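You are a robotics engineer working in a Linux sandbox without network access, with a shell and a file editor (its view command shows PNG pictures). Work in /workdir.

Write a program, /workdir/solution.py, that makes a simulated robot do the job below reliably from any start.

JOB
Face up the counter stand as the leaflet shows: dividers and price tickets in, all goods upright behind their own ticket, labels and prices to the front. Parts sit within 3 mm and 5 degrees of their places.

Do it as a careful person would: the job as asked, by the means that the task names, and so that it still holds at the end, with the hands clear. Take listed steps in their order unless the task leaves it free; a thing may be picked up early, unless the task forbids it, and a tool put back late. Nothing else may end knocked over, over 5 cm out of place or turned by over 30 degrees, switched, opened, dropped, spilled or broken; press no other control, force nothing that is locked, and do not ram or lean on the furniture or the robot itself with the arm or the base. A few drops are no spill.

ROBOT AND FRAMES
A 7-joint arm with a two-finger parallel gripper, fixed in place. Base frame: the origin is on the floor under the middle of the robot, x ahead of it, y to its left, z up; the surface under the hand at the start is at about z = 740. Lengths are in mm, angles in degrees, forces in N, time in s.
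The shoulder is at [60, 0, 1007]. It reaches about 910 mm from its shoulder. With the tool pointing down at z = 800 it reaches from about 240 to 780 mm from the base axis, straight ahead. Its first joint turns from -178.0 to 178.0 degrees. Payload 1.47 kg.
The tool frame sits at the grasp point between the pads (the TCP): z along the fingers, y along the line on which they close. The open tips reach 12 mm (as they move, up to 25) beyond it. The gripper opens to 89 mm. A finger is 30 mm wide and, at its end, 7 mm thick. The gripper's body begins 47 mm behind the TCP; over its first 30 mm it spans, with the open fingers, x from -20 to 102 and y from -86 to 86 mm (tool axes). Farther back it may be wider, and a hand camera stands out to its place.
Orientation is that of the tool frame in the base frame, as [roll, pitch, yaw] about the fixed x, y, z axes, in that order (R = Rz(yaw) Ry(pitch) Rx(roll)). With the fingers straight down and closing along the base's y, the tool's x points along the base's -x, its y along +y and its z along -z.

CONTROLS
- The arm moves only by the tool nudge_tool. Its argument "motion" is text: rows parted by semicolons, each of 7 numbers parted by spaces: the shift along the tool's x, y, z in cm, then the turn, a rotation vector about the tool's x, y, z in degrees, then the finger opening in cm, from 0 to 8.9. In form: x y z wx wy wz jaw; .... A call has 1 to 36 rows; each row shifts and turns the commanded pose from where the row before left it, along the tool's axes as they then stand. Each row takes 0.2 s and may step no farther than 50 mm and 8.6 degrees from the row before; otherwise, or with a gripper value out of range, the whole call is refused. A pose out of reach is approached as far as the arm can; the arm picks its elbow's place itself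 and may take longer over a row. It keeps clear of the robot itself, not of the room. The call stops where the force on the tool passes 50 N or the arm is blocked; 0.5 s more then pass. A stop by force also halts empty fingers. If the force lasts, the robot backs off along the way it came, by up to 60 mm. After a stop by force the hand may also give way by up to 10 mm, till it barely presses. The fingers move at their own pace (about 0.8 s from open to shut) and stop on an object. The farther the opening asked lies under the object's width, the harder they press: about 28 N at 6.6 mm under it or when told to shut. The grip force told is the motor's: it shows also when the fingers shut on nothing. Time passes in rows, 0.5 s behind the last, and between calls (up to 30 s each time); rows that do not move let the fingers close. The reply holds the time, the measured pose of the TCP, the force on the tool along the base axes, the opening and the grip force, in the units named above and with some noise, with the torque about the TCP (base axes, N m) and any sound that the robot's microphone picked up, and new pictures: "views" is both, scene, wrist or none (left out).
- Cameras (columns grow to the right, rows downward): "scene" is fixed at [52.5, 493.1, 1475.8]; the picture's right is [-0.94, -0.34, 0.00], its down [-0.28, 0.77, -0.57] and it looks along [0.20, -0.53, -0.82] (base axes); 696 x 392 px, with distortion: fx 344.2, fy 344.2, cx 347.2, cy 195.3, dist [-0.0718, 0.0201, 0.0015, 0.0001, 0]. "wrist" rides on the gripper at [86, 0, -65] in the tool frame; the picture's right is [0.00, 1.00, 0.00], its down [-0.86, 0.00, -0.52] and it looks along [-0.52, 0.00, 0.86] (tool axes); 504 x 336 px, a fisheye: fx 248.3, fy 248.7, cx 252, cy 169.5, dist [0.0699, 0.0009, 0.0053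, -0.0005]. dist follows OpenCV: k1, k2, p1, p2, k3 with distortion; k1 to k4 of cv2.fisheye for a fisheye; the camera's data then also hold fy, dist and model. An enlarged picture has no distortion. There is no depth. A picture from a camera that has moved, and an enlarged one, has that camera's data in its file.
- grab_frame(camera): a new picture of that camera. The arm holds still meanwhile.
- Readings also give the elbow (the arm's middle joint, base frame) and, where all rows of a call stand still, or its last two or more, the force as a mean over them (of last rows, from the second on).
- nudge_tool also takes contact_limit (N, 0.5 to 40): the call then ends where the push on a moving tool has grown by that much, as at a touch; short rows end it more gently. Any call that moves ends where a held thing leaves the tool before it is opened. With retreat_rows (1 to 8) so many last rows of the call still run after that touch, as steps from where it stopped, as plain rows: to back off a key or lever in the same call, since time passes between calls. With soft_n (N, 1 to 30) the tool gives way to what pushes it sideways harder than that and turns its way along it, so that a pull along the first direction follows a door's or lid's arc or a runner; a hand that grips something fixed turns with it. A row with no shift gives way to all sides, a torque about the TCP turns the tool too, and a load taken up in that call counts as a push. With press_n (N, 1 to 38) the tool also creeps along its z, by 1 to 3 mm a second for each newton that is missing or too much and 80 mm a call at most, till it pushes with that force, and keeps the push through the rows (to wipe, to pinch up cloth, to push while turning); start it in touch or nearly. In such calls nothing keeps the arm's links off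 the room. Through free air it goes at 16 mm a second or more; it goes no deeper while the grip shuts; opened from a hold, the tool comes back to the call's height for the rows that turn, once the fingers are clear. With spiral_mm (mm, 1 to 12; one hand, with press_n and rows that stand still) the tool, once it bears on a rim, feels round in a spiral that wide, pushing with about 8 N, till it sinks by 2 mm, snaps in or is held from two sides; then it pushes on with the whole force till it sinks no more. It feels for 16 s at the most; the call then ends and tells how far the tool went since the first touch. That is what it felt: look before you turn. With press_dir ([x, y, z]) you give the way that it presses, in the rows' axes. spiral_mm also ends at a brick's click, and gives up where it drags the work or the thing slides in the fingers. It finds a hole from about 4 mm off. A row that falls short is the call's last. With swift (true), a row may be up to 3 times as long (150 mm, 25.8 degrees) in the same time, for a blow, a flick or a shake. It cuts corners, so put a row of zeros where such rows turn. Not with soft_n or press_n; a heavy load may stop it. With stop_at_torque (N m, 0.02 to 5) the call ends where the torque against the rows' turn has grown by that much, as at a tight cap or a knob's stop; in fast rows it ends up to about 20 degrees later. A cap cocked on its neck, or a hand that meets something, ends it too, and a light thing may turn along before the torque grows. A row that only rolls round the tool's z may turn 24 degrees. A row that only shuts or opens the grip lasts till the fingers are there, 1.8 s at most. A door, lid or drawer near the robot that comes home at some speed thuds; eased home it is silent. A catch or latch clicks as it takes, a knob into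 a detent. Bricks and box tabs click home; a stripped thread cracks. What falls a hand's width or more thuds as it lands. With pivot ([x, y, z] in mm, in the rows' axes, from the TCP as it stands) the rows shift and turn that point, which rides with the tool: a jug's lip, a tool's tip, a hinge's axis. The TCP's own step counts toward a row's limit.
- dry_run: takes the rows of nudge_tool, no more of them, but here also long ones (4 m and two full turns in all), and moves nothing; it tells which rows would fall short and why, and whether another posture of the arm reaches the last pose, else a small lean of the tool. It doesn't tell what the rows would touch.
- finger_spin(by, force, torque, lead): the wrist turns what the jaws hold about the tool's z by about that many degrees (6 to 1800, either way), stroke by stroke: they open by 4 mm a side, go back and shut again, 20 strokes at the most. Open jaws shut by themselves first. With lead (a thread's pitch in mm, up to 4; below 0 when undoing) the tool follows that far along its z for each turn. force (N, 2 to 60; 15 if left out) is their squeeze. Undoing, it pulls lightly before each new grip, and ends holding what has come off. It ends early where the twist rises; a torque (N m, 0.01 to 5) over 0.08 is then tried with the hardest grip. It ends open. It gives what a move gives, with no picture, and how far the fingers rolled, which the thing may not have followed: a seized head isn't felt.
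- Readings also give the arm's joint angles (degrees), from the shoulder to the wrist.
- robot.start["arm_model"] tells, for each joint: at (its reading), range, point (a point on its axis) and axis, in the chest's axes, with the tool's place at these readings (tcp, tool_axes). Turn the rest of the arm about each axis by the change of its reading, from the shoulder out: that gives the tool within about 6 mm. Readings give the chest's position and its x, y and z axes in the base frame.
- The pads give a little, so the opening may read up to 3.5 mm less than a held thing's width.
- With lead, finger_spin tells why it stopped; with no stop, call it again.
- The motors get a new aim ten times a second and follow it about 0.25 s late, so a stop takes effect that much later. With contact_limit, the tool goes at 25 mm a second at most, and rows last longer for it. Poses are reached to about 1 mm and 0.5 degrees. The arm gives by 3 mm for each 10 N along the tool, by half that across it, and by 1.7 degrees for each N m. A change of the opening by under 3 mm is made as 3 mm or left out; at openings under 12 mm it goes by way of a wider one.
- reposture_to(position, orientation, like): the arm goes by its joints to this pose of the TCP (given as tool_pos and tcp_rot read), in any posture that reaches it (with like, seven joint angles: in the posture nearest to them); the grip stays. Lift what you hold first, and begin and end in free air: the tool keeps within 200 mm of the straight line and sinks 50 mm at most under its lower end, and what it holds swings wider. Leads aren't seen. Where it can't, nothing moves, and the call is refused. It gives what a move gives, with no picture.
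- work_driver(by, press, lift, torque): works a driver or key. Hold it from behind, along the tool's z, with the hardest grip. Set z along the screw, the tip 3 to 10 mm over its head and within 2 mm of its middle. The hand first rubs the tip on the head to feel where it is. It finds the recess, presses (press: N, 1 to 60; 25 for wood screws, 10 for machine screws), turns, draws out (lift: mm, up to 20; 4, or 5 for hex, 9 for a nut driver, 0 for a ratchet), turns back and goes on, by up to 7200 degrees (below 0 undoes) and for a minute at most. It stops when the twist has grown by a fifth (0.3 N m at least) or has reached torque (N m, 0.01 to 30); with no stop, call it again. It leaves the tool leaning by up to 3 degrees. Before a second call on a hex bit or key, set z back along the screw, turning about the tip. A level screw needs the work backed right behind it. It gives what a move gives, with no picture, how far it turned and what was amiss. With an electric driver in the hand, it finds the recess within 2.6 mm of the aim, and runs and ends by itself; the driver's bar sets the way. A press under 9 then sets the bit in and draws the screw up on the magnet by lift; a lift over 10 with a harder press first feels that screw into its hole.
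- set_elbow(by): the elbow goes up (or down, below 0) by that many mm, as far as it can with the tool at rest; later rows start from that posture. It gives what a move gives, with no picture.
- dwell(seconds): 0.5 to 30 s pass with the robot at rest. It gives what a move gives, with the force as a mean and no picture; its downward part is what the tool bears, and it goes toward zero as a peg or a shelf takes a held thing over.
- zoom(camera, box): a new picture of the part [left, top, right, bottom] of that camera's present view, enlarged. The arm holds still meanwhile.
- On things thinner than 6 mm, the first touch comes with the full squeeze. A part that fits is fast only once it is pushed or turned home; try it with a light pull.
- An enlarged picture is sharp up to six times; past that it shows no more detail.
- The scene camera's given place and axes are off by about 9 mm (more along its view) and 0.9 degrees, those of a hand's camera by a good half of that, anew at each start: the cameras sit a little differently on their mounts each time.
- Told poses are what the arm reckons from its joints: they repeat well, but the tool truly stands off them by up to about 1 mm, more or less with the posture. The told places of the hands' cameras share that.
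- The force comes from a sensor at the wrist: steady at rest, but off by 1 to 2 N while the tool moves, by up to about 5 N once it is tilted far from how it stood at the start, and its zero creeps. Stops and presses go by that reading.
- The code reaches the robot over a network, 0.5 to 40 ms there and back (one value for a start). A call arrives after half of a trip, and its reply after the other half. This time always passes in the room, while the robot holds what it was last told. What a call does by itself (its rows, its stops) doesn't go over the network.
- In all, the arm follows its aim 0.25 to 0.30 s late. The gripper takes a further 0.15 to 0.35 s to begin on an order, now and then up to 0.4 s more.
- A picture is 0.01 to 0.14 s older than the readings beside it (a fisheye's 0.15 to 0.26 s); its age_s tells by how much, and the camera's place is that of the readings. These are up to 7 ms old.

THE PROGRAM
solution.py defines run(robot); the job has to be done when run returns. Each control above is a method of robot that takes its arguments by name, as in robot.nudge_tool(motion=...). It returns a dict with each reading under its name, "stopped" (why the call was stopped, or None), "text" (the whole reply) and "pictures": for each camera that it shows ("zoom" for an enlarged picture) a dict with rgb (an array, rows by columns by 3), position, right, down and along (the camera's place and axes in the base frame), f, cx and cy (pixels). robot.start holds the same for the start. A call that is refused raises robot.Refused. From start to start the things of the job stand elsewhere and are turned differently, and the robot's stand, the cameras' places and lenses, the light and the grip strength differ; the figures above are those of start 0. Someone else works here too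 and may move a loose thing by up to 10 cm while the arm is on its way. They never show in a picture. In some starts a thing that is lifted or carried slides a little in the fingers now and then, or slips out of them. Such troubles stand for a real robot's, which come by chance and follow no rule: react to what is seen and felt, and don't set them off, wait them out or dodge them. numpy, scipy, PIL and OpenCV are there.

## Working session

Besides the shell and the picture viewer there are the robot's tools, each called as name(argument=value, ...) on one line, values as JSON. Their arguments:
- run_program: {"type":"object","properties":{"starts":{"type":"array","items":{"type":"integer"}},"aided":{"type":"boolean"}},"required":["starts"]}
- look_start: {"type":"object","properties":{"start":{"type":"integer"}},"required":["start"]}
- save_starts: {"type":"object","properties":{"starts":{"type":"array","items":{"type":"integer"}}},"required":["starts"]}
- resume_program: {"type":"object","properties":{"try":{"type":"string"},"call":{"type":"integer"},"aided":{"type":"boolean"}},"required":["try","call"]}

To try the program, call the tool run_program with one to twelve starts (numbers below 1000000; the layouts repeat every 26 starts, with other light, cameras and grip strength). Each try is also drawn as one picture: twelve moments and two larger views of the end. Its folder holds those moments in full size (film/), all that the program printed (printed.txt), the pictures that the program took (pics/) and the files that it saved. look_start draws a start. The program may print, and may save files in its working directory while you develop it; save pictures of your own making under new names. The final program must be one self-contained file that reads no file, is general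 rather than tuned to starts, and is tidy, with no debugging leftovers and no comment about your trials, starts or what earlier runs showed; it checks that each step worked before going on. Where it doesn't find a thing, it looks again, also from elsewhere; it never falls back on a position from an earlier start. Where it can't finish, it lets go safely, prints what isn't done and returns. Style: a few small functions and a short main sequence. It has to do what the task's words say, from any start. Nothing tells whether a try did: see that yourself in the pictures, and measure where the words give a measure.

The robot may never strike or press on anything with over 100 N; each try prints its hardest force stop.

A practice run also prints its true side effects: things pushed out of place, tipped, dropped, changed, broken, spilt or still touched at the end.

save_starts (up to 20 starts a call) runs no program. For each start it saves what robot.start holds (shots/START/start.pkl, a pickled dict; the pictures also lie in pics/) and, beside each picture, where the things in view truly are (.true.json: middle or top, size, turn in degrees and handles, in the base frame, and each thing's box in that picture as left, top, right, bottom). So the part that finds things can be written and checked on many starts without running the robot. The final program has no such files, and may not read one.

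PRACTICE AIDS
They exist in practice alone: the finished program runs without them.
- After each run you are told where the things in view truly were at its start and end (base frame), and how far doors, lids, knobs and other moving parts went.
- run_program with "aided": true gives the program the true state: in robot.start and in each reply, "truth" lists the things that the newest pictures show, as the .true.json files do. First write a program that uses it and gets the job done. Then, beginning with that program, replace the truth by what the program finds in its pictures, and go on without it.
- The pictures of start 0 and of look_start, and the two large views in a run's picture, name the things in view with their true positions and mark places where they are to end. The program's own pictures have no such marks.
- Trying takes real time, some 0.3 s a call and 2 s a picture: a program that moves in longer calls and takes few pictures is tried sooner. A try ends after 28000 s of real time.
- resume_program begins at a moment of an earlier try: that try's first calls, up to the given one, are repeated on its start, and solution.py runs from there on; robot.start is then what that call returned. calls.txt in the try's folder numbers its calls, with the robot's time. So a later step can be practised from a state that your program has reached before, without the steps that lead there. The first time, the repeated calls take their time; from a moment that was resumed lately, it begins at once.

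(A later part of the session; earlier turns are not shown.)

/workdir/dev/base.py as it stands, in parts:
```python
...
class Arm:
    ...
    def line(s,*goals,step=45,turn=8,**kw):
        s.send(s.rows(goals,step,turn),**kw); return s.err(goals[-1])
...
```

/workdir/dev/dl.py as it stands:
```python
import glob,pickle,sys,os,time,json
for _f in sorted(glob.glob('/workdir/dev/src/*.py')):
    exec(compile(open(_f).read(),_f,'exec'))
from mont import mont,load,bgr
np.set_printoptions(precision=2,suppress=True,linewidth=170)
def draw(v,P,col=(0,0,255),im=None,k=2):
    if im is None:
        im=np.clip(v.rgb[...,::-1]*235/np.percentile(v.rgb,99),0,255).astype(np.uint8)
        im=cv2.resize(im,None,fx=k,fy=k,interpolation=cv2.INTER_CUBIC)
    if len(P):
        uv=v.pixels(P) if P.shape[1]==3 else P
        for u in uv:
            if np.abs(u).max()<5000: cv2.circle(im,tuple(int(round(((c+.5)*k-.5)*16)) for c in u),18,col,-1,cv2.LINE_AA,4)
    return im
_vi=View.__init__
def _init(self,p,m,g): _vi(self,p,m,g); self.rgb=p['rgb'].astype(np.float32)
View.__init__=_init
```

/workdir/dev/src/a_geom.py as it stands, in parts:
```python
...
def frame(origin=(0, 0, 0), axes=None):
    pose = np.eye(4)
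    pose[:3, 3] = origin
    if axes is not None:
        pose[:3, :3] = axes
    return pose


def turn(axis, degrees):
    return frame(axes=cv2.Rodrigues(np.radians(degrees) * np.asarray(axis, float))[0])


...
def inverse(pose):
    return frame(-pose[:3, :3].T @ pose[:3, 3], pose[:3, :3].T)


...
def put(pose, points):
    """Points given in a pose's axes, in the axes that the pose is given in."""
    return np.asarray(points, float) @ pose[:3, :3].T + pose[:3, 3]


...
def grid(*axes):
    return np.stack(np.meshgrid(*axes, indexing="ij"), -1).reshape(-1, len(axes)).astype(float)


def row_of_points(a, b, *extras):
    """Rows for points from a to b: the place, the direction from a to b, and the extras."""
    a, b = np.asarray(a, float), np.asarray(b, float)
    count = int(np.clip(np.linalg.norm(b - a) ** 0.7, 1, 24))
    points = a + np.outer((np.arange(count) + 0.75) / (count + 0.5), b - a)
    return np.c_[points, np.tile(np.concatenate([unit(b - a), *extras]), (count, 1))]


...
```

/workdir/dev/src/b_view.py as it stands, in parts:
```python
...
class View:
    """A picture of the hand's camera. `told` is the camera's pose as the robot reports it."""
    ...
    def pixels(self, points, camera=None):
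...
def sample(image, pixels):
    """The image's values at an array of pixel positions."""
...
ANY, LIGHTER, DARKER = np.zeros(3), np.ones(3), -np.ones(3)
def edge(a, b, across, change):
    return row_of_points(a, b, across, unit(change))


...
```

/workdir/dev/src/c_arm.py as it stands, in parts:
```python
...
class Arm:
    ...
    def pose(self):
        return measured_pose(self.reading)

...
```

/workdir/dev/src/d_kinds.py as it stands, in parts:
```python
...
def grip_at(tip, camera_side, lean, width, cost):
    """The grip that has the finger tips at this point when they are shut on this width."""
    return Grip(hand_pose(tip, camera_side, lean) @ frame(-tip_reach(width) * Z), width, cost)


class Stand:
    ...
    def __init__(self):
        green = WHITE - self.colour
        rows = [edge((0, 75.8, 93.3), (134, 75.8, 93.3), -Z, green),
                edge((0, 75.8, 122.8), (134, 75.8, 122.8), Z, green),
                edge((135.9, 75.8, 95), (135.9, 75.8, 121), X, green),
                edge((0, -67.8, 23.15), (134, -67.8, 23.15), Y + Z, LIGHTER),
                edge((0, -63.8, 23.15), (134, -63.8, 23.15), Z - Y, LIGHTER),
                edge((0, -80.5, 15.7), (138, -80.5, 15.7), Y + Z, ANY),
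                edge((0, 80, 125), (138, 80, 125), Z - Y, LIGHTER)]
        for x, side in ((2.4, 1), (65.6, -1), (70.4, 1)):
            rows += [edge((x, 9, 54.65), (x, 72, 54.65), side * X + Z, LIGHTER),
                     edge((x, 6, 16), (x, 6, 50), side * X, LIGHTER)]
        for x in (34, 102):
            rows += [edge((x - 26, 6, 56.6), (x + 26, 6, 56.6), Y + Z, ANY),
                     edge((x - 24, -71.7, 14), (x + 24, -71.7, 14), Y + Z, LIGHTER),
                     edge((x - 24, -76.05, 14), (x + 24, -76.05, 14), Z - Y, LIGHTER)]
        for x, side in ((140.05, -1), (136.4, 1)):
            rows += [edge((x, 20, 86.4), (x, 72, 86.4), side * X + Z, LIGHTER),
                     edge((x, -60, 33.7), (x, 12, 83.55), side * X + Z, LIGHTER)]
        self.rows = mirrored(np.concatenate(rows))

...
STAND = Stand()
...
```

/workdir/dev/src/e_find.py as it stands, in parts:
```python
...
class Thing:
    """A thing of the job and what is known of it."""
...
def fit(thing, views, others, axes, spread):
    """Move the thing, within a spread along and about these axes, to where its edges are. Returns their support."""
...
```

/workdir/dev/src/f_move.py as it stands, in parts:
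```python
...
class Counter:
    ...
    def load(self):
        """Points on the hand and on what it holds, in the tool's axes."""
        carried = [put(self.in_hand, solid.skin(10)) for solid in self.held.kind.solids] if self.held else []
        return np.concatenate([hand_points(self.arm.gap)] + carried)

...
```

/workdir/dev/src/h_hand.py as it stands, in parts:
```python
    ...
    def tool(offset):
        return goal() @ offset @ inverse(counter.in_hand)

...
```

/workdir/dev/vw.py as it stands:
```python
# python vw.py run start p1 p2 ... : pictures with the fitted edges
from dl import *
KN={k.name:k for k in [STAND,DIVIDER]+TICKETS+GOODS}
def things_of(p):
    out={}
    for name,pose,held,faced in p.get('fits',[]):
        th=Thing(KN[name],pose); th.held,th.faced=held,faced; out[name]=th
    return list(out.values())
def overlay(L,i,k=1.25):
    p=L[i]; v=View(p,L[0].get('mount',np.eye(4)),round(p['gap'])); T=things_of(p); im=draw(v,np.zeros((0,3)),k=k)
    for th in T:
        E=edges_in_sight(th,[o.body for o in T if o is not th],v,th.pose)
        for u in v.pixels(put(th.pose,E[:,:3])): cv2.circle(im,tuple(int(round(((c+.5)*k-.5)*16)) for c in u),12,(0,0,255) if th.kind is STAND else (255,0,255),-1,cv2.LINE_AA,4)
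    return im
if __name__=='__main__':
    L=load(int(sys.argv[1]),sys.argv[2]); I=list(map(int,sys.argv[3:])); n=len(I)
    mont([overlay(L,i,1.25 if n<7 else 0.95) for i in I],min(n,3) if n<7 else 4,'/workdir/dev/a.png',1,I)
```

```bash
cd /workdir; cat runs/021_start27/log.txt
```

```text
    55 #42   p14     measure divider True 0.82  err [-0.2 -1.4 -0. ] yaw 0.8 tilt 0.0/0
    55 #42   p14     measure divider True 0.79  err [-0.2 -1.4 -0. ] yaw 0.7 tilt 0.0/0
    55 #42   p14   PLAN divider 1 direct lean 0 side -90
    65 #48   p15     measure divider True 0.79 0.74  err [-0.3 -0.5  0. ] yaw -0.4 tilt 0.0/0
    69 #50   p15     lower 0.0 off [-0.1 -0.4 -0.3] [-0.1  0.   0.1] F [ 0.3 -0.1  0.2] 
    74 #54   p16     held True 0.81 gap 4.0 slid [-0.2  0.2  0.4  0.   0.7  0.1] err [-0.2 -1.  -0.9] yaw -0.6 tilt 0.6/0
    84 #59   p17     held True 0.58 gap 4.0 slid [-0.6 -0.2  0.1  0.  -0.7 -0. ] err [-0.1 -0.8  7.6] yaw -0.5 tilt 4.2/6
    84 #59   p17     stand True 0.91 err [ 1.  -0.4  0. ] yaw -0.6 tilt 0.1/0
    89 #61   p17     lower 0.0 off [-0.3  0.1 -0.3] [-0.1  0.1 -0.1] F [-0.1 -0.1 -0.2] 
    89 #62   p18     held True 0.60 gap 4.0 slid [-1.6 -0.3 -0.  -0.1 -0.3 -0.1] err [0.3 0.1 8.1] yaw -0.4 tilt 2.4/5
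    89 #62   p18     stand True 0.91 err [ 1.2 -0.1  0. ] yaw -0.5 tilt 0.1/0
    95 #64   p18     lower 0.0 off [-2.9  0.  -3.3] [-0.1 -0.5 -0.1] F [0.2 1.3 7. ] 
   106 #71   p19     stand True 0.63 err [1.3 0.4 0. ] yaw -0.6 tilt 0.1/0
   106 #71   p19     measure divider True 0.72  err [ 2.  -3.7  0.2] yaw 1.2 tilt 0.1/0
   106 #71   p19     measure divider True 0.72  err [ 2.  -3.8  0.2] yaw 1.2 tilt 0.1/0
   106 #71   p19   SITS divider 1 False [ 1.3 -3.9 -0.   0.  -0.   1.8]
   106 #71   p19   PLAN divider 1 direct lean 0 side -90
   115 #77   p20     measure divider True 0.66 0.62  err [0.6 2.8 0.2] yaw -0.2 tilt 0.1/0
   120 #79   p20     lower 0.0 off [-0.1  0.7  0.3] [-0.2 -0.1 -0. ] F [ 0.1 -0.2  0.2] 
   127 #83   p21     held True 0.47 0.84 gap 4.0 slid [ 3.9 -0.9 -0.4 -0.   0.2 -0. ] err [ 0.8 -0.5 -0.4] yaw -0.2 tilt 0.3/0
   128 #85   p22     held True 0.87 gap 4.0 slid [ 4.1 -0.8 -0.3  0.1 -0.5  0. ] err [ 0.6 -0.4  0.1] yaw 0.2 tilt 3.8/3
   128 #85   p22     stand True 0.92 err [ 1.4 -0.2  0. ] yaw -0.6 tilt 0.1/0
   134 #87   p22     lower 0.0 off [ 0.3  0.6 -1. ] [ 0.1 -0.2  0.2] F [-0.2 -0.2 -0.3] 
   134 #88   p23     held True 0.91 gap 4.0 slid [ 3.9 -0.9 -0.   0.1  0.1 -0. ] err [ 0.3 -1.  -0.6] yaw 0.3 tilt 2.5/3
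   134 #88   p23     stand True 0.92 err [ 1.2 -0.4  0. ] yaw -0.5 tilt 0.1/0
   139 #90   p23     lower 0.0 off [ 0.4  0.6 -0.1] [0.2 0.  0.1] F [-1.4 -1.2 -0.6] 
   150 #97   p24     stand True 0.63 err [ 1.2 -0.1  0. ] yaw -0.7 tilt 0.1/0
   150 #97   p24     measure divider True 0.77  err [ 1.3 -3.5  0.2] yaw 0.7 tilt 0.1/0
   150 #97   p24     measure divider True 0.71  err [ 1.3 -3.7  0.2] yaw 0.6 tilt 0.1/0
   150 #97   p24   SITS divider 1 False [ 0.7 -3.4 -0.   0.  -0.   1.3]
   150 #97   p24   PLAN divider 1 direct lean 0 side -90
   159 #103  p25     measure divider True 0.87 0.55  err [ 0.7 -0.5  0.1] yaw -0.2 tilt 0.1/0
   164 #105  p25     lower 0.0 off [-0.2  0.3 -0.1] [ 0.3 -0.3  0.1] F [ 0.1 -0.2  0. ] 
   171 #109  p26     held True 0.85 gap 4.0 slid [ 1.  -0.7  0.1 -0.1  0.2  0.1] err [ 0.9 -1.  -0.6] yaw -0.4 tilt 0.2/0
   172 #111  p27     held True 0.83 gap 4.0 slid [ 0.7 -0.6  0.1  0.  -0.1  0.1] err [ 0.8 -0.2 -0.6] yaw -0.4 tilt 3.2/3
   172 #111  p27     stand True 0.90 err [ 0.7 -0.3  0. ] yaw -0.5 tilt 0.1/0
   178 #113  p27     lower 0.0 off [-0.5 -0.3  0.5] [-0.3  0.1  0.5] F [ 0.  -0.2 -0.7] 
   178 #114  p28     held True 0.73 gap 4.0 slid [ 0.4 -0.5  0.1 -0.  -0.6 -0.1] err [ 0.8 -0.3  4.9] yaw 0.3 tilt 3.4/5
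   178 #114  p28     stand True 0.90 err [ 1.1 -0.2  0. ] yaw -0.5 tilt 0.1/0
   183 #116  p28     lower 0.0 off [-1.3  0.3 -3.7] [ 0.1  0.7 -0.4] F [-2.3 -1.5  4.8] 
   194 #123  p29     stand True 0.64 err [ 1. -0.  0.] yaw -0.6 tilt 0.1/0
   194 #123  p29     measure divider True 0.74  err [ 1.4 -3.2  0.2] yaw 1.1 tilt 0.1/0
   194 #123  p29     measure divider True 0.73  err [ 1.4 -3.   0.2] yaw 1.1 tilt 0.1/0
   194 #123  p29   SITS divider 1 False [ 1.1 -4.2 -0.   0.  -0.   1.7]
   194 #123  p29   PLAN divider 1 direct lean 0 side -90
   204 #129  p30     measure divider True 0.72 0.51  err [0.5 1.1 0.2] yaw -0.1 tilt 0.1/0
   208 #131  p30     lower 0.0 off [0.2 0.1 0. ] [-0.2 -0.3  0. ] F [-0.1 -0.3  0.2] 
   215 #135  p31     held True 0.85 gap 4.0 slid [ 0.1 -0.8 -0.2 -0.1  0.9  0.1] err [ 0.6  0.2 -0.3] yaw -0.2 tilt 0.7/0
   216 #137  p32     held True 0.77 gap 4.0 slid [ 0.9 -0.8  0.1 -0.   0.3  0. ] err [ 0.5 -0.9 -0.7] yaw 0.4 tilt 3.3/3
   216 #137  p32     stand True 0.94 err [ 0.9 -0.6  0. ] yaw -0.5 tilt 0.1/0
   222 #139  p32     lower 0.0 off [-0.3 -0.2 -0.4] [-0.2  0.1  0.2] F [-0.1  0.  -0.5] 
   222 #140  p33     held True 0.83 gap 4.0 slid [ 1.  -0.6  0.   0.2  0.  -0. ] err [ 0.8  0.1 -1. ] yaw 0.3 tilt 3.2/3
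   222 #140  p33     stand True 0.94 err [ 1.3 -0.2  0. ] yaw -0.5 tilt 0.1/0
   227 #142  p33     lower 0.0 off [0.3 0.4 0.1] [-0.  -0.   0.1] F [-1.2 -1.2 -0.6] 
   238 #149  p34     stand True 0.63 err [1.2 0.2 0. ] yaw -0.6 tilt 0.1/0
   238 #149  p34     measure divider True 0.89  err [0.3 2.1 0.2] yaw 0.3 tilt 0.1/0
   238 #149  p34     measure divider True 0.89  err [0.3 2.1 0.2] yaw 0.3 tilt 0.1/0
   238 #149  p34   SITS divider 1 True [-0.4  2.2  0.  -0.   0.  -0.1]
   242 #153  p35     measure divider True 0.77  err [ 1.3 -1.6 -0. ] yaw 1.5 tilt 0.0/0
   242 #153  p35     measure divider True 0.76  err [ 1.2 -1.6 -0. ] yaw 1.5 tilt 0.0/0
   242 #153  p35   PLAN divider 2 direct lean 0 side -90
   250 #158  p36     measure divider True 0.77 0.51  err [-0.7 -0.4 -0. ] yaw -0.9 tilt 0.0/0
   254 #160  p36     lower 0.0 off [-0.3  0.5 -0.5] [-0.  -0.  -0.1] F [ 0.2 -0.2  0.3] 
   260 #164  p37     held True 0.95 gap 4.0 slid [ 0.8  0.   0.5 -0.   0.3  0.1] err [-0.7 -1.2 -0.1] yaw -0.2 tilt 0.3/0
   269 #169  p38     held True 0.85 gap 4.0 slid [ 0.6 -0.7  0.4  0.   0.   0. ] err [ 0.6 -0.3 -0.1] yaw 0.2 tilt 3.2/3
   269 #169  p38     stand True 0.91 err [ 1.1 -0.3  0. ] yaw -0.5 tilt 0.1/0
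   275 #171  p38     lower 0.0 off [ 0.  -0.1 -0.7] [ 0.3  0.2 -0.2] F [-0.3 -0.1 -0.6] 
   275 #172  p39     held True 0.91 gap 4.0 slid [ 0.7 -0.6  0.4  0.1 -0.1 -0. ] err [ 0.7 -0.2 -0.7] yaw -0.3 tilt 3.0/3
   275 #172  p39     stand True 0.80 err [ 1.1 -0.2  0. ] yaw -0.5 tilt 0.1/0
   280 #174  p39     lower 0.0 off [ 0.1 -0.2 -0. ] [ 0.1  0.2 -0.3] F [-1.2 -0.7 -1. ] 
   291 #181  p40     stand True 0.61 err [1.3 0.3 0. ] yaw -0.6 tilt 0.1/0
   291 #181  p40     measure divider True 0.85  err [1.  0.7 0.2] yaw -0.1 tilt 0.1/0
   291 #181  p40     measure divider True 0.84  err [1.  0.7 0.2] yaw -0.1 tilt 0.1/0
   291 #181  p40   SITS divider 2 True [ 0.3  0.2 -0.   0.  -0.   0.5]
   296 #185  p41     measure divider True 0.79  err [ 0.8 -1.6 -0. ] yaw 0.8 tilt 0.0/0
   296 #185  p41     measure divider True 0.80  err [-0.1 -0.6 -0.1] yaw -0.5 tilt 0.0/0
   296 #185  p41   PLAN divider 3 direct lean 0 side 90
   301 #190  p42     measure divider True 0.80 0.65  err [-0.4 -0.8 -0.3] yaw -0.5 tilt 0.0/0
   305 #192  p42     lower 0.0 off [-0.2 -0.3 -0.4] [-0.2 -0.3  0. ] F [ 0.   0.2 -0.1] 
   311 #196  p43     held True 0.69 gap 4.0 slid [-0.1 -0.4  0.5 -0.5  0.3  0. ] err [-0.4 -0.9 -1.4] yaw -0.5 tilt 0.7/0
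   316 #201  p44     held True 0.97 gap 4.0 slid [-0.3  0.3  0.6 -0.5  0.9  0.1] err [ 0.3 -0.3 -1.7] yaw -0.7 tilt 3.5/3
   316 #201  p44     stand True 0.80 err [ 0.9 -0.2  0. ] yaw -0.5 tilt 0.1/0
   322 #203  p44     lower 0.0 off [ 0.2 -0.1 -0.5] [ 0.1 -0.1 -0.3] F [ 0.  -0.3 -0.5] 
   322 #204  p45     held True 0.80 gap 4.0 slid [-0.7  0.4  0.5 -0.2  0.4  0.1] err [ 0.9 -0.9 -0.6] yaw -0.2 tilt 2.3/2
   322 #204  p45     stand True 0.63 err [ 1.  -0.3  0. ] yaw -0.5 tilt 0.1/0
   327 #206  p45     lower 0.0 off [-1.   0.4  0.1] [-0.2  0.1  0.1] F [-1.2 -1.1 -0.7] 
   333 #210  p46     stand True 0.58 err [0.8 0.5 0. ] yaw -0.6 tilt 0.1/0
   333 #210  p46     measure divider True 0.83  err [0.2 1.2 0.3] yaw -0.2 tilt 0.1/0
   333 #210  p46     measure divider True 0.84  err [0.2 1.3 0.3] yaw -0.2 tilt 0.1/0
   333 #210  p46   SITS divider 3 True [ 0.5  1.  -0.   0.  -0.   0.3]
   339 #215  p47     measure soy sauce ticket True 0.64  err [ 1.1  1.2 -0. ] yaw -0.6 tilt 0.0/0
   339 #215  p47     measure soy sauce ticket True 0.64 faced err [ 1.1  1.2 -0. ] yaw -0.6 tilt 0.0/0
   339 #215  p47   PLAN soy sauce ticket direct lean 0 side 90
   345 #220  p48     measure soy sauce ticket True 1.00 0.63 faced err [ 0.9  1.  -0.2] yaw -0.3 tilt 0.0/0
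   349 #222  p48     lower 0.0 off [ 0.6 -0.2 -0.2] [ 0.   0.1 -0.2] F [0.1 0.1 0. ] 
   354 #226  p49     held True 0.97 gap 2.9 slid [-1.1  0.   0.1  0.1  0.7  0.1] err [0.8 0.2 0.3] yaw -0.2 tilt 0.3/0
   359 #231  p50     held True 0.87 gap 2.9 slid [ 0.6  0.2  0.4 -0.  -0.1  0. ] err [-0.1  2.   2.4] yaw -0.5 tilt 0.7/0
   359 #231  p50     stand True 0.67 err [ 1.5 -0.4  0. ] yaw -0.7 tilt 0.1/0
   364 #233  p50     lower 0.0 off [-0.9  0.6 -0.2] [ 0.  -0.3 -0.1] F [0.1 0.1 0. ] 
   364 #234  p51     held True 0.65 gap 2.9 slid [ 0.9 -0.1  0.5  0.1 -0.1 -0. ] err [0.2 1.9 2. ] yaw -0.5 tilt 0.2/0
   364 #234  p51     stand True 0.81 err [ 2.  -0.1  0. ] yaw -0.7 tilt 0.1/0
   365 #235  p51     lower 11.1 off [  0.5  -1.2 -11.1] [0.1 0.5 0.3] F [-0.2  0.1 -0.1] stopped in row 5: the force on the tool changed by as much a
```

```bash
cd /workdir/dev; python vw.py 21 27 17 19 24 34 50 51
```

```text
(no output)
```

View /workdir/dev/a.png

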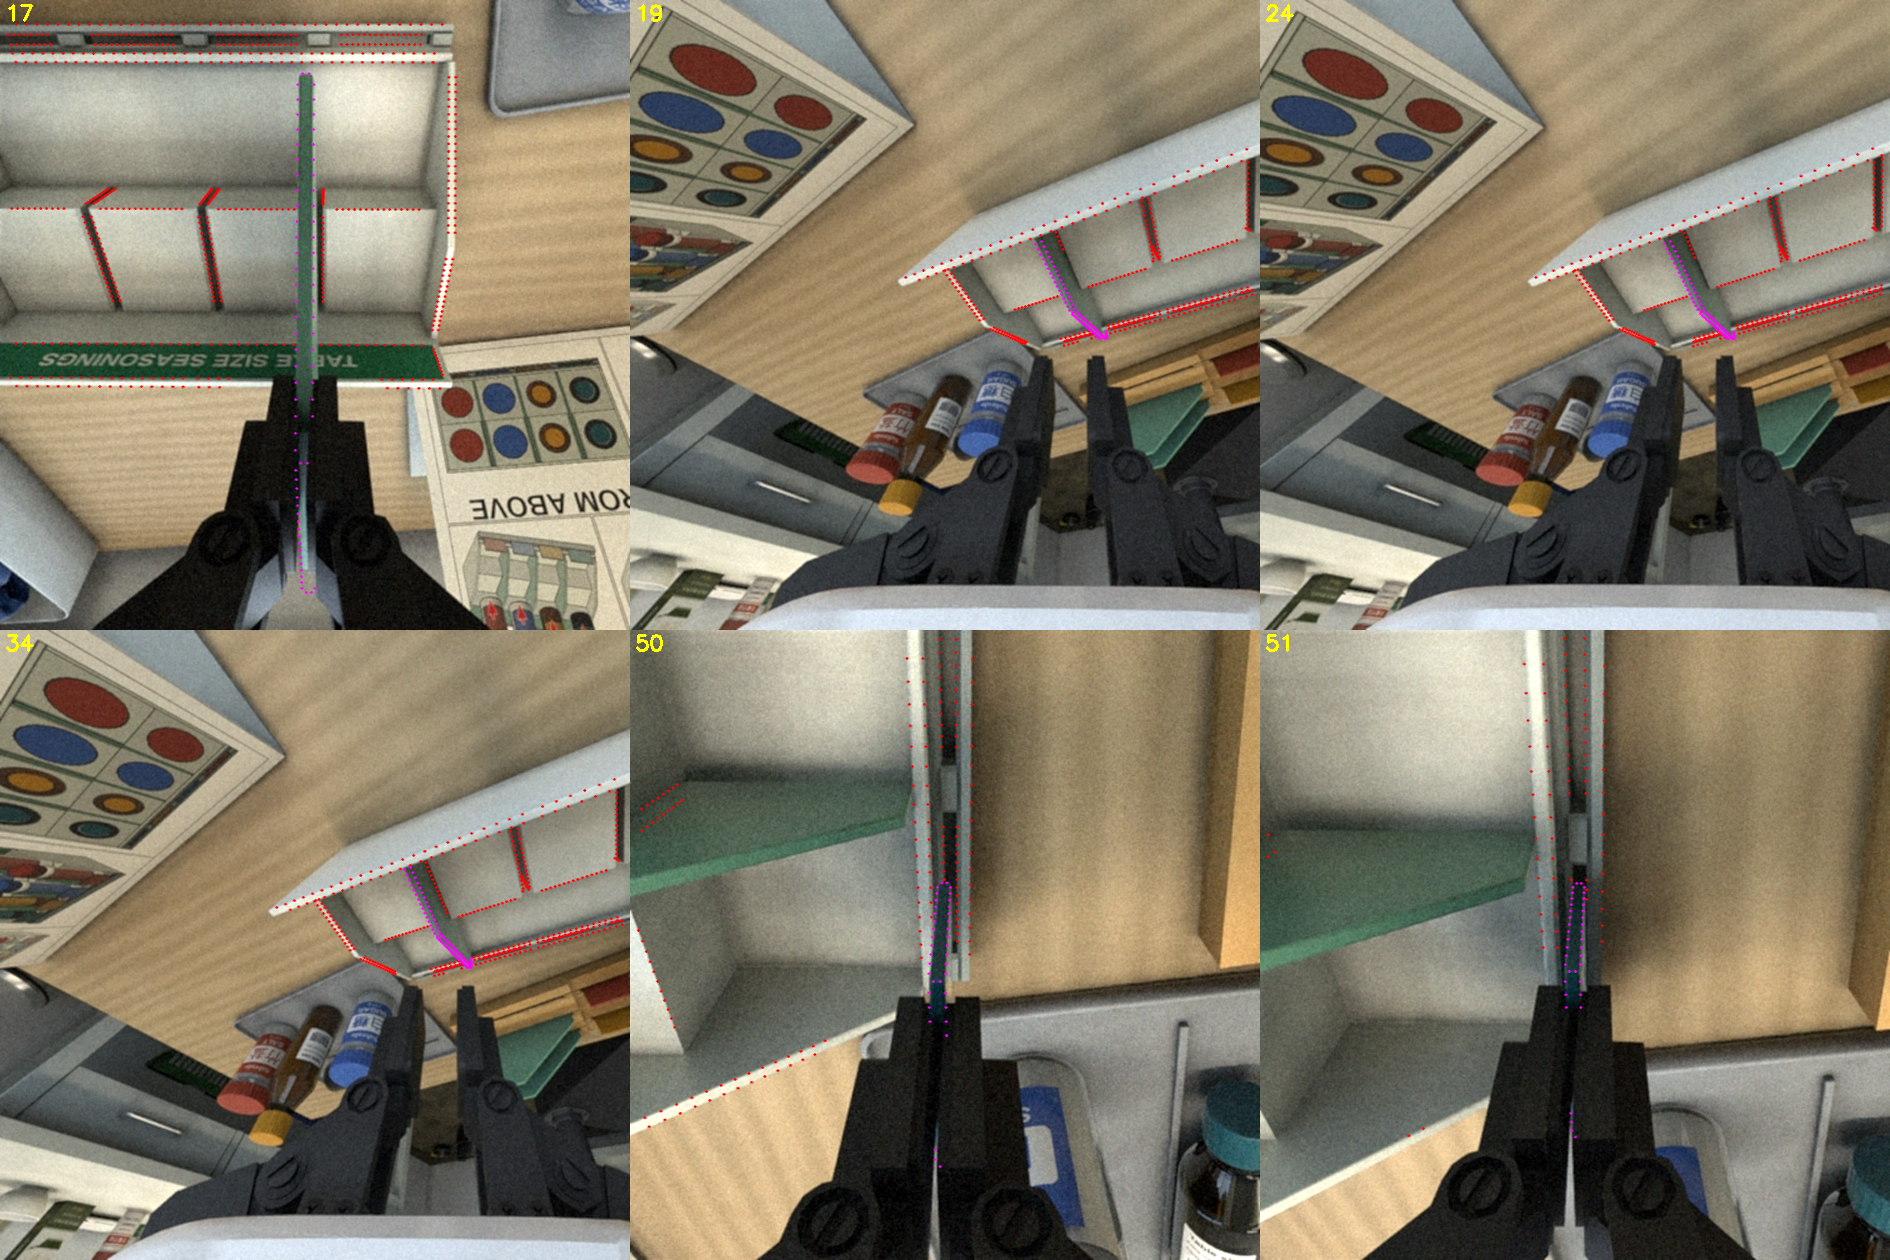

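```bash
cd /workdir/dev; cat > rect.py <<'E'
from vw import *
def rect(v,pose,xs,ys,z,k=10):
    g=grid(np.arange(ys[1],ys[0],-1/k),np.arange(xs[0],xs[1],1/k)); h,w=len(np.arange(ys[1],ys[0],-1/k)),len(np.arange(xs[0],xs[1],1/k))
    P=np.c_[g[:,1],g[:,0],np.full(len(g),z)]
    im=sample(v.rgb,v.pixels(put(pose,P))).reshape(h,w,3)[...,::-1]
    im=np.clip(im*235/np.percentile(im,99),0,255).astype(np.uint8).copy()
    for x in range(int(xs[0]),int(xs[1])+1):
        if x%2==0: cv2.line(im,(int((x-xs[0])*k),0),(int((x-xs[0])*k),14 if x%10==0 else 6),(0,0,255),1)
        if x%10==0: cv2.putText(im,str(x),(int((x-xs[0])*k)-10,28),0,.45,(0,0,255),1)
    for y in range(int(ys[0]),int(ys[1])+1):
        if y%2==0: cv2.line(im,(0,int((ys[1]-y)*k)),(14 if y%10==0 else 6,int((ys[1]-y)*k)),(0,0,255),1)
    return im
if __name__=='__main__':
    L=load(21,27); M=L[0]['mount']; out=[]
    for i in (18,23,39,50,51):
        p=L[i]; st=[t for t in things_of(p) if t.kind is STAND][0]; v=View(p,M,4)
        print(i,put(inverse(st.pose),v.eye))
        out.append(rect(v,st.pose,(-145,12),(-84,-62),15.5,12))
    cv2.imwrite('a.png',np.vstack(out))
E
python rect.py
```

```text
18 [-73.   -70.29 211.23]
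23 [-73.82 -66.32 211.05]
39 [ -5.35 -69.88 211.3 ]
50 [-16.66 -78.19 173.85]
51 [-19.11 -79.27 135.31]
```

View /workdir/dev/a.png

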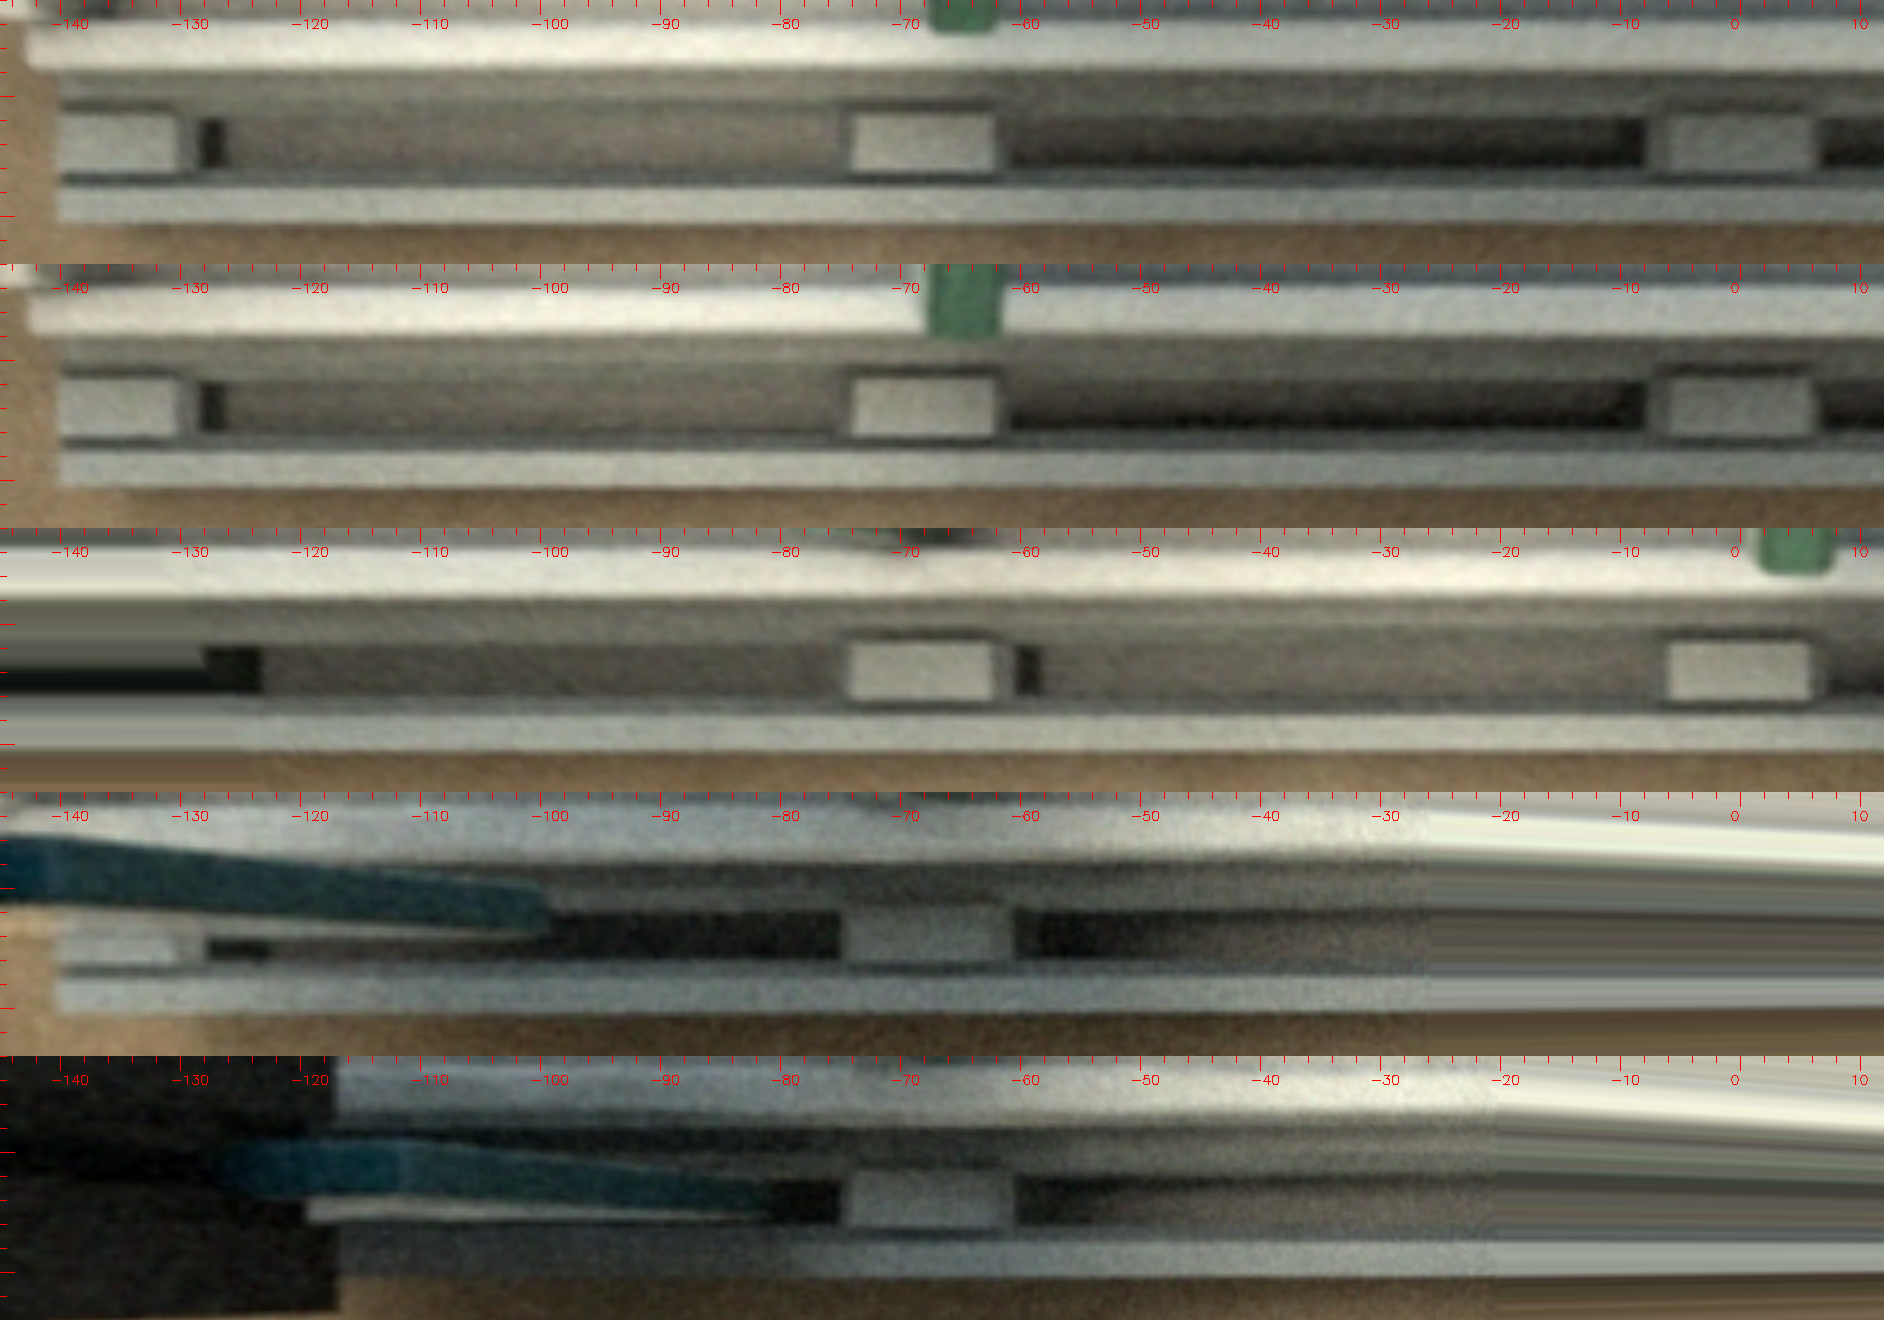

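```bash
cd /workdir/dev; python - <<'E'
p='src/d_kinds.py'; s=open(p).read()
s=s.replace('''                     edge((x - 24, -76.05, 14), (x + 24, -76.05, 14), Z - Y, LIGHTER)]
''','''                     edge((x - 24, -76.05, 14), (x + 24, -76.05, 14), Z - Y, LIGHTER)]
            rows += [edge((x + 26.5 * side, -75.3, 14), (x + 26.5 * side, -72.5, 14), Z + side * X, LIGHTER)
                     for side in (1, -1)]
''')
open(p,'w').write(s)
p='src/a_geom.py'; s=open(p).read()
s=s.replace("** 0.7, 1, 24))","** 0.7, 1 if length < 2.7 else 5, 24))").replace('''    count = int(np.clip(np.linalg.norm(b - a) ** 0.7, 1 if length < 2.7 else 5, 24))''','''    length = np.linalg.norm(b - a)
    count = int(np.clip(length ** 0.7, 1 if length < 2.7 else 5, 24))''')
open(p,'w').write(s)
E
cat > t_held.py <<'E'
from vw import *
np.set_printoptions(precision=1,suppress=True,linewidth=200)
def centre(th):
    P=np.concatenate([s.hull.points for s in th.kind.solids]); return put(th.pose,(P.min(0)+P.max(0))/2)
def vs(th,T):
    T=[t for t in T if all(x in t['name'] for x in th.kind.name.split())]
    t=min(T,key=lambda t:np.linalg.norm(centre(th)-t['centre'])); yaw=t['yaw']-90*('ticket' in th.kind.name)
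    d=(centre(th)-t['centre'])@turn(Z,yaw)[:3,:3]
    return f"{str(d):18s} {np.degrees(np.arccos(min(1,th.pose[2,2]))):.1f}/{t['tilt']}"
if __name__=='__main__':
  L=load(21,27); M=L[0]['mount']
  for i in (16,17,18,21,22,23,26,27,28,31,32,33,37,38,39,43,44,45,49,50,51):
    p=L[i]; v=View(p,M,round(p['gap'])); T=things_of(p); st=[t.body for t in T if t.kind is STAND]; h=[t for t in T if t.held][0]
    G=grip_at((0,18,61),-90 if i<43 else 90,0,4,0).pose if i<49 else grip_at((0,0,23),90,0,3,0).pose
    out=f'{i} old {vs(h,p["truth"])}'
    for sp,z0 in (((1,1,7,1,4.5,.5),3),((2,1,7,1,4.5,.5),3)):
        th=Thing(h.kind,frame(-z0*Z)@v.tool@inverse(G)); th.held=True; pads=frame(-z0*Z)@v.tool@frame(15*Z)
        sup=fit(th,[v],st,pads,sp)
        out+=f' | {sup:.2f} {vs(th,p["truth"])}'
    print(out)
E
python t_held.py
```

```text
16 old [-0.2 -1.  -0.9]   0.6/0 | 0.81 [-0.3 -1.2 -1.7]   0.4/0 | 0.79 [-0.3 -1.2 -1.7]   0.5/0
17 old [-0.1 -0.8  7.6]   4.2/6 | 0.75 [ 0.3 -0.9 -0.2]   6.0/6 | 0.75 [ 0.3 -0.8 -0.3]   5.9/6
18 old [0.3 0.1 8.1]      2.4/5 | 0.91 [ 0.8 -0.3 -0.2]   4.9/5 | 0.91 [ 0.8 -0.3 -0.2]   4.9/5
21 old [ 0.8 -0.5 -0.4]   0.3/0 | 0.66 [0.6 0.7 3.1]      4.6/0 | 0.86 [ 0.8 -0.2 -0.7]   0.2/0
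22 old [ 0.6 -0.4  0.1]   3.8/3 | 0.83 [ 0.6  0.8 -4.5]   0.7/3 | 0.88 [ 0.6  0.5 -1.8]   0.7/3
23 old [ 0.3 -1.  -0.6]   2.5/3 | 0.47 [ 0.6  3.1 -3.5]   3.7/3 | 0.89 [ 0.4 -0.3 -2.3]   0.1/3
26 old [ 0.9 -1.  -0.6]   0.2/0 | 0.85 [ 1.  -0.9 -0.7]   0.3/0 | 0.85 [ 1.  -1.  -0.6]   0.3/0
27 old [ 0.8 -0.2 -0.6]   3.2/3 | 0.85 [ 0.8 -0.2 -0.7]   3.2/3 | 0.85 [ 0.8 -0.3 -0.7]   3.3/3
28 old [ 0.8 -0.3  4.9]   3.4/5 | 0.93 [ 1.1 -0.3 -0.9]   4.5/5 | 0.93 [ 1.1 -0.4 -0.9]   4.5/5
31 old [ 0.6  0.2 -0.3]   0.7/0 | 0.83 [ 0.6  0.1 -0.1]   0.9/0 | 0.79 [ 0.8 -0.1 -3.9]   0.4/0
32 old [ 0.5 -0.9 -0.7]   3.3/3 | 0.77 [ 0.6 -0.9 -0.8]   3.2/3 | 0.75 [ 0.6 -0.9 -0.8]   3.3/3
33 old [ 0.8  0.1 -1. ]   3.2/3 | 0.83 [ 0.8  0.1 -1.1]   3.2/3 | 0.83 [ 0.8  0.1 -1.1]   3.2/3
37 old [-0.7 -1.2 -0.1]   0.3/0 | 0.95 [-0.7 -1.2 -0.2]   0.3/0 | 0.95 [-0.7 -1.2 -0.2]   0.3/0
38 old [ 0.6 -0.3 -0.1]   3.2/3 | 0.85 [ 0.7 -0.3 -0.1]   3.1/3 | 0.84 [ 0.7 -0.3 -0.1]   3.1/3
39 old [ 0.7 -0.2 -0.7]   3.0/3 | 0.93 [ 0.8 -0.2 -0.6]   2.9/3 | 0.91 [ 0.8 -0.2 -0.6]   2.9/3
43 old [-0.4 -0.9 -1.4]   0.7/0 | 0.69 [-0.3 -1.  -1.6]   0.7/0 | 0.71 [-0.3 -1.  -1.7]   0.7/0
44 old [ 0.3 -0.3 -1.7]   3.5/3 | 0.83 [ 0.4 -0.2 -2. ]   3.6/3 | 0.89 [ 0.4 -0.3 -2. ]   3.6/3
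45 old [ 0.9 -0.9 -0.6]   2.3/2 | 0.80 [ 1.1 -0.6 -0.6]   2.6/2 | 0.82 [ 1.1 -1.1 -0.8]   2.3/2
49 old [0.8 0.2 0.3]      0.3/0 | 0.97 [0.9 1.5 2.4]      0.3/0 | 0.95 [0.9 1.6 2.4]      0.3/0
50 old [-0.1  2.   2.4]   0.7/0 | 0.87 [-0.1  1.9  2.1]   0.6/0 | 0.87 [-0.1  1.9  2.2]   0.6/0
51 old [0.2 1.9 2. ]      0.2/0 | 0.60 [0.2 2.1 1.9]      0.1/0 | 0.62 [0.2 2.2 2.1]      0.1/0
```

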